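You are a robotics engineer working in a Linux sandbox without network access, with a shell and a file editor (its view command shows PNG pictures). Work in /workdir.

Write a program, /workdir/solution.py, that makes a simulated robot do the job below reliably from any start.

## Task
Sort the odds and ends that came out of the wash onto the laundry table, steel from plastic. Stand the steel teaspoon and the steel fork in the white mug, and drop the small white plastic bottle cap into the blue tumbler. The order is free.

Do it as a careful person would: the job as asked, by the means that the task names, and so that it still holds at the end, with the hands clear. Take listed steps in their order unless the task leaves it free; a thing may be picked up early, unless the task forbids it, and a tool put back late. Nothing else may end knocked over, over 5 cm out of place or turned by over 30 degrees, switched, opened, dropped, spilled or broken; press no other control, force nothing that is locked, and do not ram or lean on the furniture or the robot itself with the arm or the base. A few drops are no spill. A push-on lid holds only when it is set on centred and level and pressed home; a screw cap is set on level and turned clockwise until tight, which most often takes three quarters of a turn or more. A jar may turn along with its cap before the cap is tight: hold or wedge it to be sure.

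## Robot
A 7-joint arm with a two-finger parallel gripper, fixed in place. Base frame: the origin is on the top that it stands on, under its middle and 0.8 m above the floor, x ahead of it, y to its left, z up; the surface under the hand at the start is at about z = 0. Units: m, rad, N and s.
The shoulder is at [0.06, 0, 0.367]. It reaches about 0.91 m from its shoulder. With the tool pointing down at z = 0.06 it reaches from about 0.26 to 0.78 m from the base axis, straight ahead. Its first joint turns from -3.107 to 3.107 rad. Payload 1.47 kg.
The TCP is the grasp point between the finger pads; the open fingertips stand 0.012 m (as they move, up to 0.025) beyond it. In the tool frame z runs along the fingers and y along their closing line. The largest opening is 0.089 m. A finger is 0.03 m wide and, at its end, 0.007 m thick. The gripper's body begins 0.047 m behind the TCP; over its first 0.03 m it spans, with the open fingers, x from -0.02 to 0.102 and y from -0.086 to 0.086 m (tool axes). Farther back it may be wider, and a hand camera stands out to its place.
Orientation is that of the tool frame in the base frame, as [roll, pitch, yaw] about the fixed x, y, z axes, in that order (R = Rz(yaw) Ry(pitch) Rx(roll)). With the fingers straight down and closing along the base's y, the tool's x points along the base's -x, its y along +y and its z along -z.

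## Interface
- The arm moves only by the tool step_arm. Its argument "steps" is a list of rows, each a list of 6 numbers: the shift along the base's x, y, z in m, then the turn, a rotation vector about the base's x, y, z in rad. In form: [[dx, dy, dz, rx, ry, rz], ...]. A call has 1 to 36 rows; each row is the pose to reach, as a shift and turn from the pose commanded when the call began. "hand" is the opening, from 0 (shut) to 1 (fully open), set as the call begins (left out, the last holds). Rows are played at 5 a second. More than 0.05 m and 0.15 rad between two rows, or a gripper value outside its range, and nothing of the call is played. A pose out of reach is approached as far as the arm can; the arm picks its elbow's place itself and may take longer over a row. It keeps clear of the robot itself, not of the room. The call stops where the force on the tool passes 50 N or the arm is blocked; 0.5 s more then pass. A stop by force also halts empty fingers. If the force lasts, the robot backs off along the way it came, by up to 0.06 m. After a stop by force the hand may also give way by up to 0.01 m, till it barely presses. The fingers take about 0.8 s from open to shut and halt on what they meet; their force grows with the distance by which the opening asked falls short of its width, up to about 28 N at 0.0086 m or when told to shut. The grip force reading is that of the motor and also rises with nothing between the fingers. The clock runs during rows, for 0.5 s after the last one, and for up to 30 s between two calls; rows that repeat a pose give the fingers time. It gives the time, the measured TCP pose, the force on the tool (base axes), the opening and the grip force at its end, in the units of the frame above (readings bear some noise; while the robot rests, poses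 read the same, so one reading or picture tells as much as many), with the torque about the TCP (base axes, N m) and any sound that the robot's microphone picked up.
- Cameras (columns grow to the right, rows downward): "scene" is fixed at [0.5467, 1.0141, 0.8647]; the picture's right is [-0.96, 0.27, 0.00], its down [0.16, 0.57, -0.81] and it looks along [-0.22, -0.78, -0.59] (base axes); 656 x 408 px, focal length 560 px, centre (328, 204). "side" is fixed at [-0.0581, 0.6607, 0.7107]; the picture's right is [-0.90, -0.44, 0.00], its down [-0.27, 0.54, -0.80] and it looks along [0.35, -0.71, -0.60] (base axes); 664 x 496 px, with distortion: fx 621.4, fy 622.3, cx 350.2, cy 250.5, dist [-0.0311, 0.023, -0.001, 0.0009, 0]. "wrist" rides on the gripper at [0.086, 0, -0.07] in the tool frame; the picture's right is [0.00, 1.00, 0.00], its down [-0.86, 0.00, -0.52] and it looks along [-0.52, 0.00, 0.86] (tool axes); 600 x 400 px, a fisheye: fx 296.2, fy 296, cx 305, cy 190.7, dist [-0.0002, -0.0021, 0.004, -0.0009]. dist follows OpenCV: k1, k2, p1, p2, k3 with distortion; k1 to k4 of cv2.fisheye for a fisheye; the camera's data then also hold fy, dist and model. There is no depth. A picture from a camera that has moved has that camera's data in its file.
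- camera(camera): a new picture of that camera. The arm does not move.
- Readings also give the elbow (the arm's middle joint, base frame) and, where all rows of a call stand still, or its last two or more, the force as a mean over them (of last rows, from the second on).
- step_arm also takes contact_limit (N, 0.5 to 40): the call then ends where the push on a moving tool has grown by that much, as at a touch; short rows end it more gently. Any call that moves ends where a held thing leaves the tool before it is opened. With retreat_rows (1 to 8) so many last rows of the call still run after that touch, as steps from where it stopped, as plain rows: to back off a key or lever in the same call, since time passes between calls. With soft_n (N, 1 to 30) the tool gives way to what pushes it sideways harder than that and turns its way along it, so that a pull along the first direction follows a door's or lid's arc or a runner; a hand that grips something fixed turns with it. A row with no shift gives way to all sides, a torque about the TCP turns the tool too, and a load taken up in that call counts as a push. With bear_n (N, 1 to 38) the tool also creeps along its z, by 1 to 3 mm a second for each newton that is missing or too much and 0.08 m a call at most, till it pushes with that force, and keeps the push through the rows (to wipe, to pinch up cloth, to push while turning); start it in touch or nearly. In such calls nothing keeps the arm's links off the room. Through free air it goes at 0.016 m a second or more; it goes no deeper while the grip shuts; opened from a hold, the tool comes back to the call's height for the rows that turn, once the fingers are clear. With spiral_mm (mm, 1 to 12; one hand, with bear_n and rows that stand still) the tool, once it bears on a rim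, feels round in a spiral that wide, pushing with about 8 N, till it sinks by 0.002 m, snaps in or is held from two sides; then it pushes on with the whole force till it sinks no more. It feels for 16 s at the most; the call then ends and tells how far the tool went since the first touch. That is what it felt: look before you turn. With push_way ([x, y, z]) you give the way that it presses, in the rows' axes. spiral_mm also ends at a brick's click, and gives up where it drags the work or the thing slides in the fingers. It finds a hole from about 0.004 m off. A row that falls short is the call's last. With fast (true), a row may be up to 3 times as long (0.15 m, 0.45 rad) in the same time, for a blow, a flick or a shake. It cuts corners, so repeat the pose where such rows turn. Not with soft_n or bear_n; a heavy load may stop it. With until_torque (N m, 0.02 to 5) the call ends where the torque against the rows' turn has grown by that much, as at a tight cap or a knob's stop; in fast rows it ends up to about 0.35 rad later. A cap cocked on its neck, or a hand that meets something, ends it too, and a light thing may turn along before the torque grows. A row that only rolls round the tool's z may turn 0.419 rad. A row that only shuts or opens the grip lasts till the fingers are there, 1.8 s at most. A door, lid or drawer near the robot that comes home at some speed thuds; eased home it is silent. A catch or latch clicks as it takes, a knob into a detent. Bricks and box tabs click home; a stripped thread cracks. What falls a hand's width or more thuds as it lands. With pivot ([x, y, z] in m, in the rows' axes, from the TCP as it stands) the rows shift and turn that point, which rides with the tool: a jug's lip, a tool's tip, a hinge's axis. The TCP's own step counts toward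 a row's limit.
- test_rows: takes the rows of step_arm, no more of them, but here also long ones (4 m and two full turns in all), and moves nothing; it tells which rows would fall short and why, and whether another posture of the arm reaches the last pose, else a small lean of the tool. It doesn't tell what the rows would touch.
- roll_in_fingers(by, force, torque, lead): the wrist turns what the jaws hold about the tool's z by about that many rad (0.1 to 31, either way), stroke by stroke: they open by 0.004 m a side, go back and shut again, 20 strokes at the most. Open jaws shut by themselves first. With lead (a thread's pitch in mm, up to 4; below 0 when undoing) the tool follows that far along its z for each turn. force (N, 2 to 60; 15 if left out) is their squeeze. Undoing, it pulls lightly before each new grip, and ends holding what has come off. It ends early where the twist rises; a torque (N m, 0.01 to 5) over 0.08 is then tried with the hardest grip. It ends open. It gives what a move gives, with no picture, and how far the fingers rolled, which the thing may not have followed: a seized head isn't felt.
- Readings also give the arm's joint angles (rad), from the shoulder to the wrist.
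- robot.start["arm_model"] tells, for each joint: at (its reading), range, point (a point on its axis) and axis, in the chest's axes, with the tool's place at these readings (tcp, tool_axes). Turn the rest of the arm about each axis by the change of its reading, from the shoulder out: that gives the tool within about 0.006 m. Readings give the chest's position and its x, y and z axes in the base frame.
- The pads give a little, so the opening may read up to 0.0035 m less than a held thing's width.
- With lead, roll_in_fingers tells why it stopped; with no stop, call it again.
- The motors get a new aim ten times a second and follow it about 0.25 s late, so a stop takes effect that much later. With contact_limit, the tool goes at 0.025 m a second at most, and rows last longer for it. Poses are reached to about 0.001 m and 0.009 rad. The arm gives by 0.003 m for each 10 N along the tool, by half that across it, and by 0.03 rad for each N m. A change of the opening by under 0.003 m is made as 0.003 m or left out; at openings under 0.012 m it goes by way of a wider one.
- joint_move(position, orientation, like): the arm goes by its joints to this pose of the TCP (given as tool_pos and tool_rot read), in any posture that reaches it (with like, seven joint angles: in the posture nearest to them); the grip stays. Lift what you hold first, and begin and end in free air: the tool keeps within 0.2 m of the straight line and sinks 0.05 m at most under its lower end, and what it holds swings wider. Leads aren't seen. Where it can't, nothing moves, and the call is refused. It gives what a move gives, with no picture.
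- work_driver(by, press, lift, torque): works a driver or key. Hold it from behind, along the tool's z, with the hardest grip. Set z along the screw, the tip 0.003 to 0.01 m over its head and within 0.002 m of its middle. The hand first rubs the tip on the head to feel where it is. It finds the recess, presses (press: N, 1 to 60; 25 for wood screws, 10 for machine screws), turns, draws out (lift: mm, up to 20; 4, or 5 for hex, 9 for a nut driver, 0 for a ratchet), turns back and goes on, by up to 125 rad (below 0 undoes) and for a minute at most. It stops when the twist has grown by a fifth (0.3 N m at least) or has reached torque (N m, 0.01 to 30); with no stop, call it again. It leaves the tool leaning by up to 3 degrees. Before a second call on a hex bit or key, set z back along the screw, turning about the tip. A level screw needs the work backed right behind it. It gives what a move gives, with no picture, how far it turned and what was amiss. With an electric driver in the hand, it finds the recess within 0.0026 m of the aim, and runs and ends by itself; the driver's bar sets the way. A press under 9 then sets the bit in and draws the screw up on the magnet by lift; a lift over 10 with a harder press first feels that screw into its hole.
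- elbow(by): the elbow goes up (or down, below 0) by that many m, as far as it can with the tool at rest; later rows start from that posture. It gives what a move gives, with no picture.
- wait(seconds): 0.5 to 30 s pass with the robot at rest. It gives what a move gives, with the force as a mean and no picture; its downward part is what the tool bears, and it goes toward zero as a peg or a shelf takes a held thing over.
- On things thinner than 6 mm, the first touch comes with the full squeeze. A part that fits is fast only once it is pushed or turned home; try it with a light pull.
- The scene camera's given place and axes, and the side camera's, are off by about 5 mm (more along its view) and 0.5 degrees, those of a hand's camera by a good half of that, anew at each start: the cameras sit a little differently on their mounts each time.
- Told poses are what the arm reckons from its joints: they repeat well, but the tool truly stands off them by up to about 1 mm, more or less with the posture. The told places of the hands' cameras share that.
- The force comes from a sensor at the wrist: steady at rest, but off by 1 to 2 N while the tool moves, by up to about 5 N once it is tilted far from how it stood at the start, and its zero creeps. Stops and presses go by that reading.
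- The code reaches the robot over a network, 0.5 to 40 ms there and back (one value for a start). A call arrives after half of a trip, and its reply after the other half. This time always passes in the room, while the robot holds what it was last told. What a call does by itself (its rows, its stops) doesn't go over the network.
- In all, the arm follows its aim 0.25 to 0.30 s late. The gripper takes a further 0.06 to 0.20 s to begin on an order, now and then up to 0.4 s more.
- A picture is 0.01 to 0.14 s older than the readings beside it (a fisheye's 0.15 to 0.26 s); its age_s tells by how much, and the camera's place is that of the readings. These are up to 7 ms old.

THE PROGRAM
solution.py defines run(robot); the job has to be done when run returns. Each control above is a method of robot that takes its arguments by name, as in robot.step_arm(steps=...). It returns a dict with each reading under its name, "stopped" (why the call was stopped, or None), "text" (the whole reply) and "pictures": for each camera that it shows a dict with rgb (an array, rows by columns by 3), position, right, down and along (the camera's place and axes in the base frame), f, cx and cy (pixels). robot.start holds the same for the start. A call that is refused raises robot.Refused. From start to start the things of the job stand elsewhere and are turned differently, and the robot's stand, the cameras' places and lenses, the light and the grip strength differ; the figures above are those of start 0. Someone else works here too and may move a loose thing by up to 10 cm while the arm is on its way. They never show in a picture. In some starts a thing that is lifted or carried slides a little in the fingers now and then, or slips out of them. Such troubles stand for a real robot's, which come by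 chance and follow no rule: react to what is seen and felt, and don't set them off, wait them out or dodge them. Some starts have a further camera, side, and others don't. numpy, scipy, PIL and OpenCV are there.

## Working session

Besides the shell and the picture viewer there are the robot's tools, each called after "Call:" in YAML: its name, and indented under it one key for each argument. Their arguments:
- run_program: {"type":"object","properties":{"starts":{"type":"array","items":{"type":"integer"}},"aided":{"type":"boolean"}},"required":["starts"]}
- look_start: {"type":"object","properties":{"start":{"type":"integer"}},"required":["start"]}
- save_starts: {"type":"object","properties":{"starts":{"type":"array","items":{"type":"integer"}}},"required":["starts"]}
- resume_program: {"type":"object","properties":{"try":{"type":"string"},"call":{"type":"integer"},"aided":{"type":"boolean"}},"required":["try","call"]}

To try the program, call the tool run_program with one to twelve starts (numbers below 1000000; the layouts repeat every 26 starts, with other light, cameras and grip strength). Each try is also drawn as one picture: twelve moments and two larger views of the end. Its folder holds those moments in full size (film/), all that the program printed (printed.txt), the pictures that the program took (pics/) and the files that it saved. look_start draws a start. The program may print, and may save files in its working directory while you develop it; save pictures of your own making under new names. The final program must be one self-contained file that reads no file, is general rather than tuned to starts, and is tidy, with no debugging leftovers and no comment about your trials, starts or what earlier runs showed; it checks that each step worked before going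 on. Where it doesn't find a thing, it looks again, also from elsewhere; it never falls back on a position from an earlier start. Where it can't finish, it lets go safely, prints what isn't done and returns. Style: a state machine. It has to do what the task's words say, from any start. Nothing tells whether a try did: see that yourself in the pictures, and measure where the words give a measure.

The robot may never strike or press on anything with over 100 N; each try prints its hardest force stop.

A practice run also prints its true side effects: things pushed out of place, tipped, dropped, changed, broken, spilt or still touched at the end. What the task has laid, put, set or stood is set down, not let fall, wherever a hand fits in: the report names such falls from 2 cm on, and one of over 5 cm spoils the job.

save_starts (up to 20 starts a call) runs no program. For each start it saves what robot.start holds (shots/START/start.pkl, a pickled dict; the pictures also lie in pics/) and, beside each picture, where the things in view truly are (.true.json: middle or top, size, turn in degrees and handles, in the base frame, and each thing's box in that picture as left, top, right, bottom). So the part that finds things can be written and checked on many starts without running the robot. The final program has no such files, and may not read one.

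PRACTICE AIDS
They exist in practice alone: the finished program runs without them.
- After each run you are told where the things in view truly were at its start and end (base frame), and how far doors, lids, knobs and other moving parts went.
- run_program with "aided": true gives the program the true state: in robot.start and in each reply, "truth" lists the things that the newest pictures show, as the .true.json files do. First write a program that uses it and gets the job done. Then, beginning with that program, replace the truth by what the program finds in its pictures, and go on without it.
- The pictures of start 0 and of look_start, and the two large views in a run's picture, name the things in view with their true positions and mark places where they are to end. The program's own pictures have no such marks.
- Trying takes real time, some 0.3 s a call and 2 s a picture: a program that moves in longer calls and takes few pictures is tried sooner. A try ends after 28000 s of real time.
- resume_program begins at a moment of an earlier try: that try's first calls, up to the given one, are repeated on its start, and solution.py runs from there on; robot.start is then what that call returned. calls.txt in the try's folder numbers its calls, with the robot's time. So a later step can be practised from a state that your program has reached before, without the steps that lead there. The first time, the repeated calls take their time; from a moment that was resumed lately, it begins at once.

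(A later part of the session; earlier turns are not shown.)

```bash
cd /workdir && cat src/dd_eyes.py src/e_plans.py src/f_body.py
```

```text
# ---------------------------------------------------------------- keeping track

@dataclass(frozen=True, eq=False)
class Sighting:
    """A line of sight of the hand's camera, in its own axes, to a point of known height."""
    position: np.ndarray
    axes: np.ndarray
    ray: np.ndarray
    height: float
    error: float


def meeting_point(sightings, offset):
    """Where the sightings agree if the camera sits off its mount by offset, and how far each misses that."""
    position, axes, ray, height, error = (np.array(x) for x in zip(*(vars(s).values() for s in sightings)))
    origin = position + offset[:3] @ axes
    way = np.einsum("ni,nij->nj", ray + np.cross(offset[3:], ray), axes)
    P = (origin + way * ((height - origin[:, 2]) / way[:, 2])[:, None])[:, :2]
    middle = np.average(P, 0, error ** -2)
    return middle, (P - middle) / error[:, None]


class Eyes:
    """Keeps what is known of the room up to date, and learns on the way how the hand's camera sits on its mount."""

    def __init__(self, room):
        self.room = room
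        self.views = []           # the newest ones from the hand
        self.tracks = {}          # the sightings of one thing at one place, under the first of them
        self.offset = np.zeros(6)

    def prepare(self, view):
        if view.fisheye:
            view.remount(self.offset)
        return view.balance(self.room)

    def observe(self, view, ignore=()):
        """Takes in a view. Gives the names of the things that it shows."""
        things, seen, others = self.room.things, set(), self.room.in_mug
        for name in (name for name in SHAPES if name not in ignore):
            old, new = things.get(name), None
            if view.fisheye or not (old and old.sightings):
                new = self.find_again(view, name, others) if old else find(view, self.room, name, others)
            if new:
                seen.add(name)
                things[name] = merged(old, self.sighted(view, new) if view.fisheye else new)
            if name in things:
                others.append(new or old)
        if view.fisheye:
            self.views = self.views[-11:] + [view]
            self.calibrate()
        self.room.add_wood(lambda P: sample(view.maps["wood"] * view.open, view.project(P)) > 0.9)
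        return seen

    def find_again(self, view, name, others):
        """Looks for a thing where it was, then elsewhere. Forgets it if its place is plainly empty."""
        old = self.room.things[name]
        new = find(view, self.room, name, others, old.at, 0.015 + 2 * old.error)
        if not new and view.error_at(old.middle) < 0.006 and view.share_seen(old, others) > 0.85:
            new = find(view, self.room, name, others)
            if not new and (isinstance(old, Utensil) or self.lacks_colour(view, old)):
                del self.room.things[name]
        elif new and old.sightings and view.share_seen(new, () if old.is_vessel else others) < 0.8:
            return None
        return new

    @staticmethod
    def lacks_colour(view, thing):
        share, seen = view.share_of(thing.colour, (thing.points() + thing.middle) / 2)
        return seen > 0.8 and share < 0.3

    def still_there(self, view, name):
        """False if the view shows that this vessel has been moved; its place is then brought up to date."""
        old = self.room.things[name]
        new = find(view, self.room, name, self.room.in_mug)
        if new and view.share_seen(new) > 0.7 and np.linalg.norm(new.middle - old.middle) > 0.012 + 2 * new.error:
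            self.room.things[name] = new
            return False
        if not new and self.lacks_colour(view, old):
            del self.room.things[name]
            return False
        return True

    @staticmethod
    def sighted(view, thing):
        error = thing.error * (0.5 if thing.is_vessel else 0.25)
        ray = (thing.landmark - view.position) @ view.axes.T
        return replace(thing, sightings=(Sighting(*view.told, ray, thing.landmark[2], error),))

    def calibrate(self):
        """Finds the offset at which all sightings agree best, and sets the room right by it."""
        room, tracked = self.room, {name: thing for name, thing in self.room.things.items() if thing.sightings}
        self.tracks.update({thing.sightings[0]: thing.sightings for thing in tracked.values()})

        def misses(offset):
            return np.concatenate([offset / MOUNT_SPREAD] + [meeting_point(track, offset)[1].ravel()
                                                             for track in self.tracks.values()])

        self.offset = least_squares(misses, self.offset, x_scale=MOUNT_SPREAD, loss="soft_l1").x
        for view in self.views:
            view.remount(self.offset)
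        for name, thing in tracked.items():
            room.things[name] = replace(thing, at=tuple(meeting_point(thing.sightings[-6:], self.offset)[0]))
        angle, distance, votes = find_wall(self.views, (room.angle, room.wall))
        if votes > 60:
            room.set_wall(angle, distance)
        if room.tray is not None:
            room.tray = fit_tray(self.views, room)
# ---------------------------------------------------------------- ways to look, take and put
# A line is a row of tool poses that leads from free air to the work.

WRIST_CAMERA = np.array([0.086, 0.0, -0.07])     # its place in the tool's frame
WRIST_AIM = np.array([-0.37, 0.0, 0.93])         # a line of sight that passes well clear of the fingers
ACROSS = np.array([0.0, 1.0, 0.0])               # the jaws' closing line in the tool's frame
FINGER_HALF_WIDTH = 0.015
HOVER = 0.015                                    # the last stretch of a line is upright and this long


@dataclass
class Hold:
    """A thing in the hand: how it lies once the jaws have shut on it, the line that leads there, and its width."""
    thing: object
    line: list
    width: float

    def in_tool(self, points):
        return apply(np.linalg.inv(self.line[-1]), points)

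    @property
    def spine(self):
        """The thing's upper and lower end, as it is to stand, in the tool's frame; the jaws have centred it."""
        if isinstance(self.thing, Utensil):
            ends = self.thing.spot([0, self.thing.length])
        else:
            ends = np.array(self.thing.axis_ends(np.array(self.thing.at), self.thing.lying)[::-1])
        return self.in_tool(ends) * (1, 0, 1)

    @property
    def balls(self):
        top, bottom = self.spine
        if isinstance(self.thing, Utensil):
            line = np.linspace(top, bottom + 0.004 * unit(top - bottom), 12)
            head = np.vstack([line[-3:] + y * ACROSS for y in (-0.008, 0.008)])
            return np.c_[np.vstack([line, head]), np.full(18, 0.004)]
        rings = self.in_tool(self.thing.points())
        rings[:, 1] -= rings[:, 1].mean()
        return np.c_[rings[::2], np.full(len(rings) // 2, 0.001)]

    @property
    def sag(self):
        """How far the lower end swings, in the tool's frame, if the thing gives a little in the fingers."""
        return -0.09 * np.linalg.norm(np.subtract(*self.spine)) * self.line[-1][2, :3]

    @property
    def sagging_balls(self):
        top, bottom = self.spine
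        return np.vstack([self.balls, np.c_[np.linspace(top, bottom + 1.6 * self.sag, 6), np.full(6, 0.006)]])

    @property
    def cover(self):
        """Balls that hide all of it from a camera."""
        return np.c_[np.linspace(*self.spine, 12), np.full(12, self.width / 2 + 0.004)]

    @property
    def shank(self):
        """Points on the part of a utensil that enters the mug: as it was taken, and as it may have sagged."""
        top, bottom = self.spine
        share = np.linspace(0, 0.1, 15)[:, None] / self.thing.length
        half = np.where(share < 0.3, 0.012, 0.004)
        points = np.array([bottom + (top - bottom) * share + side * half * ACROSS for side in (-1, -0.5, 0, 0.5, 1)])
        return np.array([points, points + self.sag * (1 - share)]).reshape(2, -1, 3)

    def pose_for(self, bottom_at, way, lean=0.0):
        """The tool's pose that has the thing's lower end at this place and leans it along way, off the wrist."""
        top, bottom = self.spine
        up, ahead = unit(top - bottom), heading(way)
        side = np.cross(UP, ahead) * np.sign(np.cross(up, UP)[1])
        R = tool_axes(UP * np.cos(lean) + ahead * np.sin(lean), side) @ tool_axes(up, ACROSS).T
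        return pose(bottom_at - R @ bottom, R)

    def shifted(self, by):
        return Hold(replace(self.thing, at=tuple(self.thing.at + by[:2])), [shifted(T, by) for T in self.line], self.width)

    def set_down_at(self, T):
        """The thing as it lies, or stands, when the tool lets go of it at this pose."""
        top, bottom = apply(T, self.spine)
        moved = replace(self.thing, at=tuple((top + bottom)[:2] / 2), error=0.01, sightings=())
        if isinstance(moved, Utensil):
            return replace(moved, yaw=np.arctan2(*(bottom - top)[1::-1]))
        return replace(moved, lying=None)


def approach(T, opening, way=UP, load=None):
    """The line that comes down along way from the travel height to the pose T."""
    rise = max(0.02, TRAVEL_HEIGHT + 0.004 - HOVER - lowest(T, opening, load))
    return [shifted(T, HOVER * UP + way / way[2] * rise * share) for share in (1, 0.7, 0.4, 0.2, 0)] + [T]


def pinch_pose(point, way, pitch, flip, opening):
    """The fingertips round this point on the table, pointing along way by pitch. flip: the camera is behind."""
    ahead = heading(way)
    R = tool_axes(ahead * np.sin(pitch) - UP * np.cos(pitch), heading(way + np.pi / 2) * (1 if flip else -1))
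    corner = -FINGER_HALF_WIDTH * np.sign(R[2, 0]) if abs(pitch) > 0.05 else 0.0
    return pose(np.array([point[0], point[1], 0.0]) - R @ (corner, 0, finger_reach(opening)), R)


def holds_at(T, thing, width, opening, cost, room, name):
    """The holds, with their costs, that come to the pose T by a way along which the thing can also be lifted."""
    ways = [UP] if T[2, 2] < -0.98 else [UP, -T[:3, 2]]
    if stand_gap(thing.points() + 0.08 * UP).min() < 0.012:
        ways.append(UP + unit(T[:3, 3] * (1, 1, 0)))
    for extra, way in enumerate(ways):
        line = approach(T, opening, way)
        swept = thing.points() + np.array([p[:3, 3] - T[:3, 3] for p in line])[:, None]
        gaps = room.gap(swept, (name,)).min(1)
        if gaps.min() >= min(gaps[-1], 0.006) - 0.001:
            yield Hold(thing, line, width), cost + 0.1 * extra


def utensil_holds(room, name, spots, skews, pitches):
    """Pinches across a utensil. With a skew the jaws turn it on the table as they shut."""
    utensil = room.things[name]
    before = room.gap(utensil.points(), (name,)).min()
    for from_end, skew in product(spots, np.radians(skews)):
        turned = utensil.turned(skew, from_end)
        halfway = utensil.turned(skew / 2, from_end)
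        if room.gap(np.vstack([turned.points(), halfway.points()]), (name,)).min() < min(before, 0.004):
            continue
        for degrees, flip in product(pitches, (False, True)):
            T = pinch_pose(utensil.spot(from_end), turned.yaw, np.radians(degrees), flip, PINCH_OPENING)
            if degrees == 0:
                T = shifted(T, 0.006 * heading(turned.yaw))
            cost = (12 * abs(from_end - spots[0]) + (2.5 + 0.07 * abs(degrees)) * abs(skew)
                    + np.interp(degrees, (-50, 0, 50), (2.5, 0, 1.2)))
            yield from holds_at(T, turned, utensil.handle[1], PINCH_OPENING, cost, room, name)


def handle_holds(room, name):
    """Holds near the handle's end, from which the utensil can be stood in the mug."""
    spots = np.r_[0.012, np.arange(0.006, room.things[name].length - 0.095, 0.011)]
    return utensil_holds(room, name, spots, (0,), (-10, 0, 10, 20, 30, 40))


def shifting_holds(room, name):
    """Holds anywhere on the handle, good for laying the utensil where there is more room."""
    spots = np.arange(room.things[name].handle[0] - 0.02, 0.005, -0.016)
    return utensil_holds(room, name, spots, (0, 15, -15, 30, -30, 45, -45), (-45, -30, -15, 0, 15, 30, 45))


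def cap_holds(room, name):
    cap = room.things[name]
    ways = np.radians(np.arange(0, 360, 15)) if cap.lying is None else cap.lying + np.radians([0, 180, 10, -10, 170, 190])
    for way, degrees in product(ways, (0, 12, 24, 36, 48, 60, -12, -24, -36)):
        pitch = np.radians(degrees)
        T = pinch_pose(cap.at, way, pitch, False, 2 * cap.rim)
        T = shifted(T, 0.003 * UP + heading(way) * np.clip(-0.04 * pitch, -0.009, 0.009))
        yield from holds_at(T, cap, 2 * cap.rim, CAP_OPENING, 0.012 * abs(degrees), room, name)


def lying_holds(room, name):
    """Holds across a lying tumbler, near its mouth, with the fingers pointing toward its foot."""
    tumbler = room.things[name]
    foot, mouth = tumbler.axis_ends(np.array(tumbler.at), tumbler.lying)
    for degrees, flip, from_mouth in product((0, 15, 30, 45), (False, True), (0.032, 0.045)):
        R = pinch_pose((0, 0), tumbler.lying + np.pi, np.radians(degrees), flip, MAX_OPENING)[:3, :3]
        T = pose(mouth + unit(foot - mouth) * from_mouth - R @ (0, 0, 0.005), R)
        if np.linalg.norm(T[:3, 3] - 0.047 * R[:, 2] - (mouth + tumbler.rim * UP)) > 0.012:
            width = 2 * np.interp(from_mouth - FINGER_HALF_WIDTH, (0, tumbler.height), (tumbler.rim, tumbler.foot))
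            yield from holds_at(T, tumbler, width, MAX_OPENING, 0.015 * (45 - degrees), room, name)


def into_mug(hold, room):
    """Lines, with their costs, that lower the held utensil into the mug, leaning as it will rest there.

    They keep off the mug's side and off what stands in it, and leave the handles apart. The tip enters on the wrist's
    side, since a utensil that gives in the fingers swings away from there."""
    mug, load, shank = room.things["mug"], hold.balls, hold.shank
    floor, depth = np.r_[mug.at, MUG_FLOOR], mug.height - MUG_FLOOR
    ring = heading(np.arange(12) * np.pi / 6)
    spots = np.vstack([np.zeros(3), 0.011 * ring[::2], 0.021 * ring])
    shares = np.linspace(0, 1, 9)
    harm = np.interp(shares * depth, (0.01, 0.035), (0.1, 1))      # a touch close over the floor does little
    for way, degrees in product(np.radians(np.arange(0, 360, 15)), (28, 20, 10)):
        lean, ahead = np.radians(degrees), heading(way)
        T = hold.pose_for(floor, way, lean)
        ways_up = depth * (UP + np.outer((0, 0.5), ahead) * np.tan(lean))
        steps = spots[:, None, None] + ways_up[:, None] * shares[:, None]
        P = apply(T, shank) + steps[:, :, :, None, None]
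        gaps = [post_gap(P, mug.at, mug.rim, mug.height, mug.rim - 0.004)]
        gaps += [other.gap(P) for other in room.in_mug]
        risks = [np.interp(gap.min(-1), (-0.002, 0.003, 0.01), (3, 1, 0)) * harm[:, None] for gap in gaps]
        costs = sum(risk.max(2) @ (1, 0.3) for risk in risks)
        costs += 15 * np.linalg.norm(steps[:, :, -1] * (1, 1, 0) + 0.021 * ahead, axis=-1)
        costs += sum(0.6 * (unit((other.top - other.foot)[:2]) @ ahead[:2] > 0.93) for other in room.in_mug)
        spot, up = np.unravel_index(costs.argmin(), costs.shape)
        T, up = shifted(T, spots[spot]), ways_up[up]
        above = approach(shifted(T, up), hold.width, UP, load)[0]
        yield [above] + [shifted(T, up * share) for share in (1, 0.6, 0.2, 0)], costs.min() + 0.015 * (28 - degrees)


def over_tumbler(hold, room):
    """Lines that bring the held cap down to the tumbler's mouth."""
    tumbler, middle, load = room.things["tumbler"], hold.spine.mean(0), hold.balls
    for way, degrees in product(np.radians(np.arange(0, 360, 20)), (0, 15, 30, 45, -15)):
        R = pinch_pose((0, 0), way, np.radians(degrees), False, hold.width)[:3, :3]
        T = pose(np.r_[tumbler.at, 0] - R @ middle, R)
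        T = shifted(T, UP * (tumbler.height + 0.005 - lowest(T, CAP_OPENING, load)))
        yield approach(T, hold.width, UP, load)[::5], 0.012 * abs(degrees)


def upright_on_table(hold, room):
    """Lines that set the held tumbler on its foot, close to where its lower half lay."""
    load, tumbler = hold.balls, hold.thing
    middle = np.r_[tumbler.at - heading(tumbler.lying)[:2] * tumbler.height / 4, 0]
    ring = heading(tumbler.lying + np.arange(6) * np.pi / 3)
    for shift in np.vstack([np.zeros(3), 0.01 * ring, 0.03 * ring]):
        if room.on_table(middle + shift, tumbler.rim):
            for way in np.radians(np.arange(0, 360, 20)):
                yield approach(hold.pose_for(middle + shift, way), hold.width, UP, load), 70 * np.linalg.norm(shift)


def onto_free_place(hold, room):
    """Lines that lay the held thing on bare table, where the hand has room to take it again."""
    old, load, places = hold.thing, hold.balls, []
    for at, angle in product(search_places(room, old.at, 0.3, 0.03), np.radians(np.arange(-90, 91, 30))):
        new = old.moved(np.r_[at, 0.002], angle)
        points = new.points()
        if room.wood_gap(points).min() > 0.025 and room.gap(np.vstack([points, points + 0.08 * UP])).min() > 0.02:
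            space = room.gap(new.grip_spot + np.outer((0.08, 0.12, 0.33), UP)).min()
            cost = (30 * max(0, 0.13 - space) + 20 * max(0, 0.26 - np.linalg.norm(at - (0.06, 0)))
                    + 3 * np.linalg.norm(new.middle - old.middle) + 0.2 * abs(angle))
            places.append((cost, new, turn(UP, angle)))
    for cost, new, R in sorted(places, key=lambda place: place[0])[:300]:
        yield approach(pose(new.middle - R @ old.middle, R) @ hold.line[-1], hold.width, UP, load), cost


def viewpoints(room, points, distance, slants, load=None, skip=(), unlike=None):
    """Tool poses, as lines of one, from which the hand's camera has these points in plain sight.

    unlike: a view whose way up they should not share."""
    target = points.mean(0)
    for slant, way in product(np.radians(slants), np.radians(np.arange(0, 360, 30))):
        sight = -UP * np.cos(slant) - heading(way) * np.sin(slant)
        eye = target - distance * sight
        rays = points + (eye - points) * np.linspace(0.12, 0.9, 14)[:, None, None]
        hidden = (room.gap(rays, ("in mug", *skip)).min(0) < 0.004).mean()
        if (slant == 0 and way != 0) or hidden > 0.5:
            continue
        for roll, aside in product(np.radians(np.arange(0, 360, 30)), (0,) if load is None else (-0.4, 0.4)):
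            aim = unit(WRIST_AIM + aside * ACROSS)
            R = (tool_axes(sight, unit(np.cross(sight, heading(roll))))
                 @ tool_axes(aim, unit(np.cross(aim, (1, 0, 0)))).T)
            T = pose(eye - R @ WRIST_CAMERA, R)
            if lowest(T, PINCH_OPENING, load) > TRAVEL_HEIGHT:
                yield [T], (1.5 * slant + 0.4 * (1 + R[2, 2]) + 4 * hidden
                            + 10 * max(0, 0.2 - np.linalg.norm(T[:2, 3] - (0.06, 0)))
                            + (0 if unlike is None else 1 + R[:, 1] @ unlike.axes[0]))
# ---------------------------------------------------------------- moving

class Setback(Exception):
    """A step that did not go as planned."""


class Refusal(Setback):
    """A call that the robot did not carry out."""


class Body:
    """The robot's controls, with its newest readings."""

    def __init__(self, robot):
        self.robot, self.reading, self.arm = robot, robot.start, Arm(robot.start)

    @property
    def q(self):
        return np.array(self.reading["joint angles"])

    @property
    def tool(self):
        return pose(self.reading["tool_pos"], Rotation.from_euler("xyz", self.reading["tool_rot"]).as_matrix())

    @property
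    def width(self):
        return self.reading["grip_width"]

    @property
    def push(self):
        """The upward force on the tool."""
        return self.reading["contact_force"][2]

    def balls(self, load=None):
        """Balls that cover the arm, the hand and its load as they stand."""
        hand = hand_balls(self.width) if load is None else np.vstack([hand_balls(self.width), load])
        return np.vstack([np.c_[self.arm.link_balls(self.arm.frames(self.q))[0], LINK_BALLS[:, 4]],
                          np.c_[apply(self.tool, hand[:, :3]), hand[:, 3]]])

    def call(self, control, **arguments):
        """Works a control. Gives why it stopped short, or None."""
        try:
            self.reading = {**self.reading, **getattr(self.robot, control)(**arguments)}
        except self.robot.Refused as refusal:
            raise Refusal(f"{control} was refused: {refusal}") from None
        return self.reading["stopped"]

    def picture(self, camera):
        self.call("wait", seconds=0.5)
        self.call("camera", camera=camera)
        return self.reading["pictures"][camera]

    def grip(self, opening):
        self.call("step_arm", steps=[[0.0] * 6], hand=min(1.0, opening / MAX_OPENING))

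    def slide(self, goals, step=0.015, **options):
        """Straight through these tool poses, step metres a row. Gives why it stopped short, or None."""
        start = self.tool
        corners = [np.zeros(6)] + [np.r_[T[:3, 3] - start[:3, 3],
                                         Rotation.from_matrix(T[:3, :3] @ start[:3, :3].T).as_rotvec()] for T in goals]
        lengths = np.linalg.norm(np.diff(corners, axis=0) * (1, 1, 1, 0.3, 0.3, 0.3), axis=1)
        step = max(step, lengths.sum() / (36 - len(goals)))
        rows = [np.linspace(a, b, int(length / step) + 2)[1:] for a, b, length in zip(corners, corners[1:], lengths)]
        return self.call("step_arm", steps=np.vstack(rows).tolist(), **options)

    def move(self, goals, **options):
        """Like slide, for a move that has to arrive."""
        stopped = self.slide(goals, **options)
        if stopped or np.linalg.norm(self.tool[:3, 3] - goals[-1][:3, 3]) > 0.004:
            raise Setback(f"the hand did not arrive: {stopped or 'out of reach'}")

    def bear_down(self, free_push):
        """Lowers the hand in small steps till it rests lightly on what is under it."""
        for _ in range(14):
            stopped = self.call("step_arm", steps=[[0, 0, -0.0008, 0, 0, 0]] * 4)
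            if stopped or self.push - free_push > 2.5:
                return
        raise Setback("the fingers did not find the table")

    def swing(self, goal, longest=1.2):
        """By the joints straight to this posture, in pieces; a piece that is refused is tried in shorter ones."""
        for q in np.linspace(self.q, goal, int(np.abs(goal - self.q).max() / longest) + 2)[1:]:
            T = self.arm.tool_pose(q)[0]
            try:
                stopped = self.call("joint_move", position=T[:3, 3].tolist(), like=q.tolist(),
                                    orientation=Rotation.from_matrix(T[:3, :3]).as_euler("xyz").tolist())
            except Refusal:
                stopped = self.swing(q, longest / 3) if longest > 0.2 else self.slide([T])
            if stopped or np.linalg.norm(self.tool[:3, 3] - T[:3, 3]) > 0.01:
                raise Setback(f"the arm did not arrive: {stopped or 'out of reach'}")
```

```bash
cd /workdir && cat src/b_room.py src/c_things.py; cat devlog.py; cat lib.py; cat t26.py
```

```text
# ---------------------------------------------------------------- the room, and ways through it

def box_gap(P, low, high):
    """Signed distance of points from an axis-parallel box."""
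    d = np.maximum(np.asarray(low) - P, P - np.asarray(high))
    return np.linalg.norm(np.maximum(d, 0), axis=-1) + np.minimum(d.max(-1), 0)


def post_gap(P, xy, radius, top, bore=None):
    """Signed distance of points from an upright cylinder on the table, or with a bore from a tube."""
    r = np.hypot(P[..., 0] - xy[0], P[..., 1] - xy[1])
    out, over = r - radius if bore is None else np.maximum(r - radius, bore - r), P[..., 2] - top
    return np.hypot(np.maximum(out, 0), np.maximum(over, 0)) + np.minimum(np.maximum(out, over), 0)


def rod_gap(P, a, b, radius):
    along = np.clip((P - a) @ (b - a) / ((b - a) @ (b - a)), 0, 1)
    return np.linalg.norm(P - a - along[..., None] * (b - a), axis=-1) - radius


def stand_gap(P):
    """Distance from the robot's own stand: plate, foot, column and camera pole."""
    return np.minimum.reduce([
        box_gap(P, *PLATE), post_gap(P, (0, 0), 0.1, 0.1), post_gap(P, (0.06, 0), 0.064, 0.115),
        post_gap(P, (0.06, 0), 0.052, 0.42), post_gap(P, (-0.1, 0.17), 0.035, 0.9),
        np.linalg.norm(P - (-0.06, 0.17, 0.74), axis=-1) - 0.1])


class Room:
    """What is known of the table and of the things on it. Table axes: u along the wall, v toward it."""

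    def __init__(self, wall_angle, wall_distance):
        self.set_wall(wall_angle, wall_distance)
        self.tray = None
        self.things = {}
        self.standing = {}        # the utensils in the mug, from its middle
        self.wood = np.zeros((2 * GRID_REACH,) * 2, bool)     # where bare table has been seen, over the base's x and y

    def set_wall(self, angle, distance):
        self.angle, self.wall = angle, distance
        self.axes = np.array([heading(angle + np.pi / 2), heading(angle), UP])

    @property
    def in_mug(self):
        return [utensil.shifted(self.things["mug"].grip_spot) for utensil in self.standing.values() if "mug" in self.things]

    def to_base(self, u, v, z=0.0):
        return np.stack(np.broadcast_arrays(u, v, z), -1) @ self.axes

    def on_table(self, P, margin=0.0):
        """Whether points lie over the open table top, by this margin."""
        Q = P @ self.axes.T
        ok = ((Q[..., 1] < self.wall - margin) & (Q[..., 1] > self.wall - TABLE_DEPTH + margin)
              & (Q[..., 0] > TABLE_SPAN[0]) & (Q[..., 0] < TABLE_SPAN[1]))
        if self.tray is not None:
            ok &= box_gap(Q * (1, 1, 0), *self.tray) > margin
        return ok

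    def wood_gap(self, P):
        """How far points lie, seen from above, inside the open wooden part of the table."""
        cells = (P[..., :2] / GRID_CELL + GRID_REACH).round().astype(int).clip(0, 2 * GRID_REACH - 1)
        return self.wood_depth[cells[..., 0], cells[..., 1]]

    def add_wood(self, shows_wood):
        """Widens the known wooden part by the table points for which shows_wood holds."""
        P = (np.stack(np.mgrid[:2 * GRID_REACH, :2 * GRID_REACH, :1], -1)[:, :, 0] - (GRID_REACH, GRID_REACH, 0)) * GRID_CELL
        self.wood |= shows_wood(P)
        for thing in self.things.values():
            self.wood |= thing.gap(P) < 0.01
        wood = cv2.morphologyEx(self.wood.astype(np.uint8), cv2.MORPH_CLOSE, np.ones((5, 5))) > 0
        wood &= self.on_table(P) & (box_gap(P + PLATE[0][2] * UP, *PLATE) > 0)
        self.wood_depth = (distance_transform_edt(wood) - distance_transform_edt(~wood)) * GRID_CELL

    def landing_gap(self, P, skip=()):
        """How far points lie, seen from above, from places where a falling thing would do harm or be lost."""
        vessels = [self.things[name] for name in VESSELS if name in self.things and name not in skip]
        return np.minimum.reduce([self.wood_gap(P)] + [vessel.gap(P * (1, 1, 0)) for vessel in vessels])

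    def furniture_gap(self, P):
        Q = P @ self.axes.T
        gaps = [self.wall - Q[..., 1], box_gap(Q, (-2, self.wall - 0.025, 0.325), (2, 2, 0.36)),
                box_gap(Q, (TABLE_SPAN[1], -0.3, -1), (2, 2, 0.2))]
        return np.minimum.reduce(gaps if self.tray is None else gaps + [box_gap(Q, *self.tray)])

    def things_gap(self, P, skip=()):
        """Distance from the loose things. One that is to be entered is named in skip with "in " before it."""
        gap = np.full(P.shape[:-1], 1.0)
        for name, thing in self.things.items():
            if name not in skip:
                gap = np.minimum(gap, thing.gap(P, hollow="in " + name in skip))
        for utensil in self.in_mug:
            gap = np.minimum(gap, utensil.handle_gap(P) - (0 if "in mug" in skip else 0.015))
        return gap

    def gap(self, P, skip=()):
        return np.minimum.reduce([self.furniture_gap(P), stand_gap(P), self.things_gap(P, skip)])


class Planner:
    """Finds postures and joint paths that keep clear of the room and of the robot itself."""

    def __init__(self, arm, room):
        self.arm, self.room, self.random = arm, room, np.random.default_rng(0)
        self.whim = 0.0           # how much chance has a say, so that a new try differs from a failed one

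    def hand_gap(self, T, opening, load=None, skip=(), berth=0.0):
        """Room to spare round the hand at the tool poses T. load: the balls of what it holds, given this berth."""
        balls = hand_balls(opening)
        P, radius, body = apply(T, balls[:, :3]), balls[:, 3], balls[:, 3] > 0.01
        gap = np.minimum.reduce([
            self.room.furniture_gap(P) - np.where(body, 0.010, 0.004), stand_gap(P) - STAND_MARGIN,
            self.room.things_gap(P, skip) - np.where(body, 0.008, 0.003), P[..., 2] - np.where(body, 0.006, -0.03)])
        gap = (gap - radius).min(-1)
        if load is not None:
            gap = np.minimum(gap, (self.room.gap(apply(T, load[:, :3]), skip) - load[:, 3] - berth).min(-1))
        return gap

    def link_gap(self, F, opening):
        """Room to spare round the arm's links, and between them and the hand."""
        P, radius, link = self.arm.link_balls(F), LINK_BALLS[:, 4], LINK_BALLS[:, 0]
        room = np.minimum.reduce([self.room.furniture_gap(P), self.room.things_gap(P), P[..., 2]])
        room -= np.where(link >= 5, 0.015, 0.035)
        room[:, link >= 2] = np.minimum(room[:, link >= 2], stand_gap(P[:, link >= 2]) - STAND_MARGIN)
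        hand = hand_balls(opening)
        hand = hand[hand[:, 3] > 0.0075]
        far = np.concatenate([P[:, link >= 4], apply(F[:, 6] @ self.arm.tool, hand[:, :3])], 1)
        far_radius = np.r_[radius[link >= 4], hand[:, 3]]
        near = link <= 2
        between = np.linalg.norm(far[:, :, None] - P[:, None, near], axis=-1) - far_radius[:, None] - radius[near]
        wrist = (link == 3) | (link == 4)
        folded = (np.linalg.norm(far[:, -len(hand):, None] - P[:, None, wrist], axis=-1)
                  - hand[:, 3, None] - radius[wrist])
        return np.minimum.reduce([(room - radius).min(1), between.min((1, 2)) - 0.005, folded.min((1, 2)) - 0.005])

    def travel_gaps(self, q, opening, load, landing):
        """Each kind of room to spare that a posture on the way must have: (postures, kinds)."""
        F = self.arm.frames(q)
        T = F[:, 6] @ self.arm.tool
        gaps = [self.link_gap(F, opening), self.hand_gap(T, opening, load, berth=0.012),
                lowest(T, opening, load) - TRAVEL_HEIGHT,
                (self.arm.link_balls(F)[..., 2] - LINK_BALLS[:, 4]).min(1) - TRAVEL_HEIGHT]
        if load is not None:
            middle = apply(T, load[:, :3]).mean(1)
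            gaps += [0.32 - middle[:, 2], middle @ self.room.axes[1] - self.room.wall + TABLE_DEPTH - 0.05]
            if landing:
                gaps += [0.3 * (0.23 - middle[:, 2]), 0.3 * (landing(middle) - 0.06)]
        return np.stack(gaps, 1)

    def seeds(self, goals):
        """A random posture with the elbow up, turned toward each goal."""
        n, wrist = len(goals), goals[:, :3, 3] - 0.25 * goals[:, :3, 2] - self.arm.shoulder
        spread = self.random.uniform(-1, 1, (n, 7))
        q = np.array([0, 0.2, 0, 2.3, 0, 0.7, 0]) + spread * (0.7, 0.6, 0.9, 0.5, 2.8, 1.0, 0)
        q[:, 4] *= self.random.choice([0.3, 1.0], n)
        q[:, 0] += np.arctan2(wrist[:, 1], wrist[:, 0]) - 0.7 * q[:, 2]
        R = np.swapaxes(self.arm.tool_pose(q)[:, :3, :3], 1, 2) @ goals[:, :3, :3]
        q[:, 6] = np.arctan2(R[:, 1, 0] - R[:, 0, 1], R[:, 0, 0] + R[:, 1, 1])
        return q

    def options(self, lines, costs, near, opening, load=None, skip=(), tries=16, batch=60):
        """Ways to run one of these lines, each a row of tool poses from free air to the work; cheap ones first.

        Yields the index of the line, the postures along it and its cost."""
        if not len(lines):
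            return
        lines = np.asarray(lines)
        spare = self.hand_gap(lines, opening, load, skip).min(1)
        costs = np.asarray(costs, float) + 60 * np.maximum(0, 0.012 - spare) + self.whim * self.random.random(len(lines))
        clear = [i for i in np.argsort(costs) if spare[i] > 0]
        for first in range(0, min(len(clear), 8 * batch), batch):
            index = np.repeat(clear[first:first + batch], tries)
            seeds = self.seeds(lines[index, -1])
            seeds[::tries] = near
            path, ok, spare = self.follow(lines[index], seeds, opening)
            index, path, spare = index[ok], path[ok], spare[ok]
            slack = np.minimum(path - self.arm.low, self.arm.high - path).min((1, 2), initial=1)
            cost = (costs[index] + 25 * np.maximum(0, 0.03 - spare) + 2 * np.maximum(0, 0.25 - slack)
                    + (0.12 if load is None else 0.25) * np.linalg.norm(path[:, 0] - near, axis=1)
                    + 0.4 * np.abs(path[:, 0] - path[:, -1]).max(1) + 0.15 * np.abs(path[:, -1, 2]) + 0.08 * np.abs(path[:, -1, 4]))
            order = np.argsort(cost)
            for i in order[np.sort(np.unique(index[order], return_index=True)[1])]:
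                yield index[i], path[i], cost[i]

    def follow(self, lines, seeds, opening):
        """The postures along each line, solved from its end backward; which lines work; their links' spare room."""
        path = np.repeat(seeds[:, None], lines.shape[1] + 1, 1)
        ok, spare = np.ones(len(lines), bool), np.ones(len(lines))
        for step in reversed(range(lines.shape[1])):
            if ok.any():
                last = step == lines.shape[1] - 1
                q, fits = self.arm.solve(lines[ok, step], path[ok, step + 1], 40 if last else 8)
                path[ok, step] = q
                spare[ok] = np.minimum(spare[ok], self.link_gap(self.arm.frames(q), opening))
                ok[ok] = fits & (spare[ok] > 0) & (last | (np.abs(q - path[ok, step + 1]).max(1) < 0.45))
        return path[:, :-1], ok, spare

    def route(self, a, b, opening, load=None, landing=None, rounds=60):
        """Postures that lead from a to b, over the loose things, or None. Two trees grow toward each other.

        With landing, a measure like Room.landing_gap, the load keeps low and over the open table."""
        ends = np.array([a, b])
        tight = self.travel_gaps(ends, opening, load, landing)

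        def advance(start, goal):
            """The share of each straight joint path that is free."""
            count = (np.abs(goal - start).max(1) / 0.04).astype(int) + 1
            which = np.repeat(np.arange(len(count)), count)
            share = np.concatenate([np.arange(1, n + 1) / n for n in count])
            q = start[which] + share[:, None] * (goal - start)[which]
            # An end that lies in a tight place may be left, with more room step by step.
            need = (tight + 0.03 * np.linalg.norm(q[:, None] - ends, axis=-1, keepdims=True)).min(1)
            blocked = (self.travel_gaps(q, opening, load, landing) < np.minimum(0, need) - 0.002).any(1)
            free = np.ones(len(count))
            np.minimum.at(free, which[blocked], share[blocked] - 1 / count[which[blocked]])
            return free

        def nearest(tree, q):
            return np.linalg.norm((q[:, None] - [branch[-1] for branch in tree]) * JOINT_WEIGHT, axis=-1).argmin(1)

        def shorten(path):
            """The cheapest chain of free straight pieces through points of the path."""
            q = np.vstack([np.linspace(p, n, 3, endpoint=False) for p, n in zip(path, path[1:])] + [path[-1]])
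            i, j = np.triu_indices(len(q), 1)
            length = np.zeros((len(q), len(q)))
            length[i, j] = ((np.linalg.norm((q[i] - q[j]) * JOINT_WEIGHT, axis=1) + 0.3)
                            * ((j == i + 1) | (advance(q[i], q[j]) == 1)))
            before, chain = dijkstra(length, indices=0, return_predecessors=True)[1], [len(q) - 1]
            while before[chain[0]] > 0:
                chain.insert(0, before[chain[0]])
            return q[chain]

        if advance(ends[:1], ends[1:])[0] == 1:
            return ends[1:]
        trees = [[[a]], [[b]]]
        for attempt in range(rounds):
            own, other = trees[attempt % 2], trees[1 - attempt % 2]
            aim = a + self.random.uniform(0, 1, (16, 1)) * (b - a)
            aim += self.random.normal(0, 0.3 + 0.02 * attempt, (16, 7))
            roots = [own[i] for i in nearest(own, aim)]
            start = np.array([root[-1] for root in roots])
            aim = np.clip(start + unit(aim - start) * 0.8, self.arm.low, self.arm.high)
            new = [root + [p + 0.8 * share * (n - p)]
                   for root, p, n, share in zip(roots, start, aim, advance(start, aim)) if share > 0.15]
            if not new:
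                continue
            own += new
            tips = np.array([branch[-1] for branch in new])
            partners = [other[i] for i in nearest(other, tips)]
            shares = advance(tips, np.array([branch[-1] for branch in partners]))
            paths = [np.array(mine + theirs[::-1]) for mine, theirs, share in zip(new, partners, shares) if share == 1]
            if paths:
                path = min(paths, key=lambda p: np.linalg.norm(np.diff(p, axis=0) * JOINT_WEIGHT, axis=1).sum())
                return shorten(path[::-1] if attempt % 2 else path)
        return None
# ---------------------------------------------------------------- the things

@dataclass(frozen=True)
class Round:
    """A mug, tumbler or cap. at: its middle over the table; lying: None, or the way from its foot to its mouth."""
    colour: str
    foot: float
    rim: float
    height: float
    at: tuple = (0.0, 0.0)
    lying: float = None
    ears: tuple = ()          # the ways in which a handle may stand out
    score: float = 0.0
    error: float = 0.0        # how far off its place may be
    sightings: tuple = ()

    @property
    def is_vessel(self):
        return self.height > 0.05

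    def axis_ends(self, at, lying):
        at = np.concatenate([at, np.zeros_like(at[..., :1])], -1)
        if lying is None:
            return at, at + self.height * UP
        half = heading(lying) * self.height / 2
        return at - half + self.foot * UP, at + half + self.rim * UP

    def rings(self, at, lying, count=24):
        """Points round the foot and the rim, for many places at once."""
        foot, mouth = self.axis_ends(at, lying)
        first = heading(np.zeros(len(at)) if lying is None else lying + np.pi / 2)
        second = np.cross(unit(mouth - foot), first)
        angle = np.linspace(0, 2 * np.pi, count, endpoint=False)[:, None]
        ring = first[:, None] * np.cos(angle) + second[:, None] * np.sin(angle)
        return np.concatenate([foot[:, None] + self.foot * ring, mouth[:, None] + self.rim * ring], 1)

    def points(self):
        return self.rings(np.array([self.at]), None if self.lying is None else np.array([self.lying]))[0]

    @property
    def middle(self):
        return self.points().mean(0)

    @property
    def grip_spot(self):
        return np.r_[self.at, 0]

    @property
    def landmark(self):
        """The point of it that a view pins down best."""
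        return np.r_[self.at, 0.8 * self.height if self.lying is None else self.rim]

    def moved(self, grip_spot, angle):
        return replace(self, at=tuple(grip_spot[:2]))

    def gap(self, P, hollow=False):
        if self.lying is not None:
            return rod_gap(P, *self.axis_ends(np.array(self.at), self.lying), self.rim)
        gap = post_gap(P, self.at, self.rim, self.height, self.rim - 0.004 if hollow else None)
        if len(self.ears):
            ears = self.at + 0.057 * heading(np.array(self.ears))[:, :2]
            gap = np.minimum(gap, post_gap(P[..., None, :], ears.T, 0.014, self.height - 0.008).min(-1))
        return gap


@dataclass(frozen=True)
class Utensil:
    """A flat fork or spoon. at: its middle; yaw: the way from its handle to its head."""
    length: float
    handle: tuple             # its length, its width at the end and at the neck
    tines: bool
    at: tuple = (0.0, 0.0)
    yaw: float = 0.0
    score: float = 0.0
    error: float = 0.0
    sightings: tuple = ()
    is_vessel = False

    def width(self, from_end):
        return np.interp(from_end, [0, self.handle[0]], self.handle[1:])

    def covers(self, along, across):
        """Whether the points, given from its middle, lie on it."""
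        s, across = along + self.length / 2, np.abs(across)
        head = (s - self.handle[0]) / (self.length - self.handle[0])
        if self.tines:
            on_head = (head >= 0) & (head <= 1) & (across < 0.012) & ((head < 0.39) | ((across - 0.002) % 0.007 < 0.003))
        else:
            on_head = np.hypot(2 * head - 1, across / 0.0125) < 1
        return on_head | ((s > 0) & (head < 0.05) & (across < self.width(s) / 2))

    def spot(self, from_end):
        """The point on its middle line this far from the handle's end."""
        return np.r_[self.at, 0.002] + np.multiply.outer(np.asarray(from_end) - self.length / 2, heading(self.yaw))

    @property
    def grip_spot(self):
        return self.spot(0.01)

    def turned(self, angle, from_end):
        """The same utensil, turned about this spot."""
        at = self.spot(from_end) + (self.length / 2 - from_end) * heading(self.yaw + angle)
        return replace(self, at=tuple(at[:2]), yaw=self.yaw + angle)

    def moved(self, grip_spot, angle):
        return replace(self, at=tuple((self.middle + grip_spot - self.grip_spot)[:2])).turned(angle, 0.01)

    def points(self):
        side = heading(self.yaw + np.pi / 2) * 0.012
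        line = self.spot(np.linspace(0, self.length, 6))
        return np.vstack([line - side, line + side])

    @property
    def middle(self):
        return self.spot(self.length / 2)

    landmark = middle

    def gap(self, P, hollow=False):
        sunk = -0.006 * UP
        return np.minimum(rod_gap(P, self.spot(0.005) + sunk, self.spot(self.handle[0]) + sunk, 0.009),
                          rod_gap(P, self.spot(self.handle[0] + 0.008) + sunk, self.spot(self.length - 0.008) + sunk, 0.014))


@dataclass(frozen=True)
class Standing:
    """A utensil that stands in the mug, from the tip of its head to the end of its handle."""
    foot: np.ndarray
    top: np.ndarray

    def shifted(self, by):
        return Standing(self.foot + by, self.top + by)

    def at_height(self, z):
        return self.foot + (self.top - self.foot) * (z - self.foot[2]) / (self.top - self.foot)[2]

    def points(self):
        return (np.array([self.foot, self.top])[:, None] + 0.01 * heading(np.arange(4) * np.pi / 2)).reshape(-1, 3)

    def handle_gap(self, P):
        """Distance from the part that stands out of the mug."""
        return rod_gap(P, self.at_height(0.08), self.top, 0.007)

    def gap(self, P):
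        along, length = unit(self.top - self.foot), np.linalg.norm(self.top - self.foot)
        across = unit(np.cross(UP, along) + 1e-9)
        Q = (P - self.foot) @ np.array([along, across, np.cross(along, across)]).T
        return np.minimum(box_gap(Q, (0, -0.012, -0.002), (0.3 * length, 0.012, 0.002)),
                          box_gap(Q, (0, -0.005, -0.002), (length, 0.005, 0.002)))


def has_moved(old, new):
    return np.linalg.norm(new.points() - old.points(), axis=1).mean() > old.error + new.error + 0.003


def merged(old, new):
    """What is known of a thing after a new look at it."""
    if old is None or has_moved(old, new):
        return new
    best = replace(new if new.error < 1.3 * old.error else old, sightings=old.sightings + new.sightings)
    if isinstance(best, Round):
        return replace(best, ears=tuple(way for way in new.ears if way in old.ears) or new.ears)
    return best


SHAPES = {
    "tumbler": Round("blue", 0.028, 0.0375, 0.105),
    "mug": Round("white", 0.039, 0.041, 0.085),
    "cap": Round("white", 0.017, 0.017, 0.016),
    "fork": Utensil(0.185, (0.1285, 0.017, 0.006), True),
    "teaspoon": Utensil(0.13, (0.09, 0.012, 0.0045), False),
}
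# development logging (never part of the final program)
import time as _t, pickle as _p, traceback as _tb
np.set_printoptions(precision=4,suppress=True,linewidth=200)
_N={'tumbler':'plastic tumbler','mug':'enamel mug','cap':'bottle cap','fork':'fork','teaspoon':'teaspoon'}
_L=open('log.txt','w'); _J={'n':0,'pic':0,'truth':{}}
def _log(*a):
    if _L.tell()>2e6: raise SystemExit("log too long")
    print(*a,file=_L,flush=True)
_call=Body.call
def _c(self,control,**k):
    try: r=_call(self,control,**k)
    except Setback as e:
        _log('   REFUSED',control,'q',self.q,'->',np.array(k.get('like',0)),np.array(k.get('position',0))); raise
    _J['n']+=1; R=self.reading; job=_J.get('job')
    tr={n:t for t in R.get('truth',[]) for n,m in _N.items() if t['name']==m}
    for n,t in tr.items():
        o=_J['truth'].get(n)
        if o and np.linalg.norm(np.subtract(o['centre'],t['centre']))>0.004 and not(job and job.holding and job.name==n): _log('   MOVED',n,o['centre'],'->',t['centre'],t['yaw'],t['tilt'])
    _J['truth'].update(tr)
    if control!='wait':
        extra=''
        if job and job.holding and job.name in tr:
            t=tr[job.name]; c=apply(np.linalg.inv(self.tool),np.array(t['centre'])); off=((c-job.hold.spine.mean(0))*1000).round(1); extra=f" off={off}"
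            if np.linalg.norm(off-_J.get('off',off*0))>4: extra+=' SLID'; _J['off']=off
        elif job and not job.holding: _J.pop('off',0)
        odd=[x for x in R if x not in _J.setdefault('keys',set(R)) and x not in('mean force','taken') and not x.startswith(('joints allow','stopped'))]
        for x in odd: extra+=f' {x}: {R.pop(x)}'
        _log(f"  {_J['n']} {control} {k.get('camera','')}{k.get('hand','')} cl={k.get('contact_limit','')} t={R['time']:.1f} p={np.array(R['tool_pos'])} f={np.array(R['contact_force'])} m={np.array(R['moment'])} w={R['grip_width']} g={R['grasp_force']}",
             ('dq=%.2f'%np.abs(self.q-k['like']).max()) if 'like' in k else '',('LEFT' if 'left the tool' in r else 'TOUCH' if 'as much as was asked' in r else r[:90]) if r else '',extra)
    return r
Body.call=_c
_obs=Eyes.observe
def _o(self,view,ignore=()):
    t0=_t.time(); seen=_obs(self,view,ignore); out=[]
    for n,t in self.room.things.items():
        tr=_J['truth'].get(n); e=''
        if tr:
            c=np.array(tr['centre'])[:2]
            if n=='mug': c=c-0.0147*heading(np.radians(tr['yaw']))[:2]; e=f" ears{len(t.ears)}{'' if any(np.cos(w-np.radians(tr['yaw']))>0.98 for w in t.ears) else 'MISS'}"
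            e=f" d={np.linalg.norm(c-t.at)*1000:.1f}"+e
            if isinstance(t,Utensil): e+=f" dy={(np.degrees(t.yaw)-tr['yaw']+180)%360-180:.0f}"
        out.append(f"{'*' if n in seen else ''}{n[:4]} {t.score:.2f} e={t.error*1000:.0f}{e}"+('' if tr else f' {np.array(t.at)}'))
    r=self.room
    _log('   OBS',' | '.join(out),f'{_t.time()-t0:.1f}s',(self.offset*1000).round(1),f'wall {r.wall:.3f} {np.degrees(r.angle):.1f}','' if r.tray is None else f'tray {r.tray[1,0]:.3f} {r.tray[0,1]:.3f}'); return seen
Eyes.observe=_o
_look=Job.look
def _lk(self,camera='wrist'):
    v=_look(self,camera); r=self.room
    _p.dump(dict(picture=self.body.reading['pictures'][camera],balls=self.body.balls(self.hold.cover if self.holding else None),offset=self.eyes.offset,
        room=r.__dict__|{'things':{n:{k:x for k,x in t.__dict__.items() if k!='sightings'} for n,t in r.things.items()},'standing':{n:(t.foot,t.top) for n,t in r.standing.items()}},truth=dict(_J['truth']),state=_J.get('state'),name=self.name,tool=self.body.tool,q=self.body.q,
        spine=self.hold.spine if self.holding else None,placed=set(self.placed),camera=camera),open(f"look_{_J['n']:03d}.pkl",'wb'))
    return v
Job.look=_lk
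_fs=fit_standing
_lt=lies_there
def lies_there(*a):
    v=_lt(*a); _log('   NOTE lies',v); return v
def fit_standing(edges,shape,alone):
    v,s,o=_fs(edges,shape,alone); tr=_J['truth'].get('fork' if shape.tines else 'teaspoon'); d=s.top-s.foot
    _log(f"   NOTE standing {'fork' if shape.tines else 'spoon'} {v:.2f} lean {np.degrees(np.arccos(unit(d)[2])):.0f}", f"true lean {90-tr['tilt']} z {tr['centre'][2]} d={((s.top+s.foot)/2+edges.mug.grip_spot-tr['centre'])*1000}" if tr else ''); return v,s,o
_fc=floor_contrast
def floor_contrast(*a):
    v=_fc(*a); _log(f'   NOTE floor {v:.2f}'); return v
_rt=Planner.route
def _r(self,a,b,opening,load=None,landing=None,rounds=60):
    t0=_t.time(); r=_rt(self,a,b,opening,load,landing,rounds)
    if load is not None or r is None: _log('   ROUTE','careful' if landing else 'plain',None if r is None else len(r),f'dq={np.linalg.norm(a-b):.1f} {_t.time()-t0:.1f}s')
    return r
Planner.route=_r
def _wrap(name):
    f=getattr(Job,name)
    def g(self):
        _J['job']=self; _J['state']=name; _log('STATE',name,self.name,f"[{_t.time()-_J.setdefault('t0',_t.time()):.0f}s]")
        try: r=f(self)
        except Setback as e: _log('SETBACK',self.name,name,e); raise
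        except Exception: _log('SETBACK CRASH',_tb.format_exc()); raise
        if name=='approach' and self.hold:
            T=self.hold.line[-1]; u=self.hold.thing
            if isinstance(u,Utensil): a=heading(u.yaw); _log(f'   HOLD pitch {np.degrees(np.arcsin(T[:3,2]@a)):.0f}{"B" if T[:3,0]@a>0 else "A"} w={self.hold.width:.4f} shift={self.shifting} spine={self.hold.spine.ravel()}')
        return r
    setattr(Job,name,g)
for _s in State: _wrap(_s.name.lower())
def print(*a,**k):
    __import__('builtins').print(*a,**k) if k or _J.setdefault('pr',[]).append(1) or len(_J['pr'])<5 or a[0].startswith('Not done') else None
def run(robot):
    _J['truth'].update({n:t for t in robot.start.get('truth',[]) for n,m in _N.items() if t['name']==m})
    Job(robot).run()
import glob as _g
for _f in sorted(_g.glob('/workdir/src/*.py')): exec(compile(open(_f).read(),_f,'exec'))
from dev import load,starts,save,tile,pic
np.set_printoptions(precision=3,suppress=True,linewidth=200)
NAMES={'tumbler':'plastic tumbler','mug':'enamel mug','cap':'bottle cap','fork':'fork','teaspoon':'teaspoon'}
def rballs(arm,q,op):
    F=arm.frames(q); hb=hand_balls(op)
    return np.vstack([np.c_[arm.link_balls(F)[0],LINK_BALLS[:,4]],np.c_[apply(F[0,6]@arm.tool,hb[:,:3]),hb[:,3]]])
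def layout(l):
    T={}
    for s in starts():
        if s%26==l: T.update(load(s)[1])
    out={}
    for n,t in NAMES.items():
        if t in T:
            c=T[t]['centre']; yaw=np.radians(T[t]['yaw'])
            if n=='mug': c=np.array(c)-0.0147*heading(yaw); out[n]=replace(SHAPES[n],at=tuple(c[:2]),ears=(yaw-0.26,yaw,yaw+0.26))
            elif n in('fork','teaspoon'): out[n]=replace(SHAPES[n],at=tuple(c[:2]),yaw=yaw)
            else: out[n]=replace(SHAPES[n],at=tuple(c[:2]),lying=(np.radians(94) if c[2]<0.05 and n=='tumbler' else None))
    if 'mug' not in out and 'mug' in T:
        yaw=np.radians(T['mug']['yaw']); out['mug']=replace(SHAPES['mug'],at=tuple(T['mug']['top'][:2]),ears=(yaw-0.26,yaw,yaw+0.26))
    return out
import pickle
def look(fn):
    d=pickle.load(open(fn,'rb')); r=d['room']; room=Room(r['angle'],r['wall']); room.tray=None if r['tray'] is None else np.array(r['tray'])
    room.things={n:replace(SHAPES[n],**{k:v for k,v in t.items() if hasattr(SHAPES[n],k)}) for n,t in r['things'].items()}
    v=View(d['picture'],d['balls'])
    if 'offset' in d:
        room.standing={n:Standing(*x) for n,x in r['standing'].items()}; room.wood=r['wood']; room.wood_depth=r['wood_depth']
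        if v.fisheye: v.remount(d['offset'])
    return v.balance(room),room,d
def looks(run): return sorted(_g.glob(f'/workdir/runs/{run}*/look_*.pkl'))
from lib import *
for r,src,n in (('028_start23','026_start23/look_061','fork'),('029_start20','026_start20/look_056','fork')):
    _,room,d=look(f'runs/{src}.pkl'); R=pickle.load(open(f'runs/{r}/r.pkl','rb')); arm=Arm(load(int(r[-2:]))[0])
    v=View(R['pictures']['wrist'],rballs(arm,np.array(R['joint angles']),R['grip_width'])); v.remount(d['offset']); v.balance(room)
    print(r,lies_there(v,room,room.things[n]))
import glob
for run in sorted(glob.glob('runs/030*')):
  for fn in sorted(glob.glob(run+'/look_*')):
    d=pickle.load(open(fn,'rb'))
    if d['state']=='deliver':
        v,room,d=look(fn); name=GOALS[d['name']]; old=room.things[name]; new=find(v,room,name,room.in_mug)
        print(fn[14:-4],d['camera'],name,'share %.2f seen %.2f'%v.share_of(old.colour,(old.points()+old.middle)/2), new and '%.2f d=%.0f e=%.0f seen %.2f'%(new.score,1000*np.linalg.norm(new.middle-old.middle),1000*new.error,v.share_seen(new)))
```

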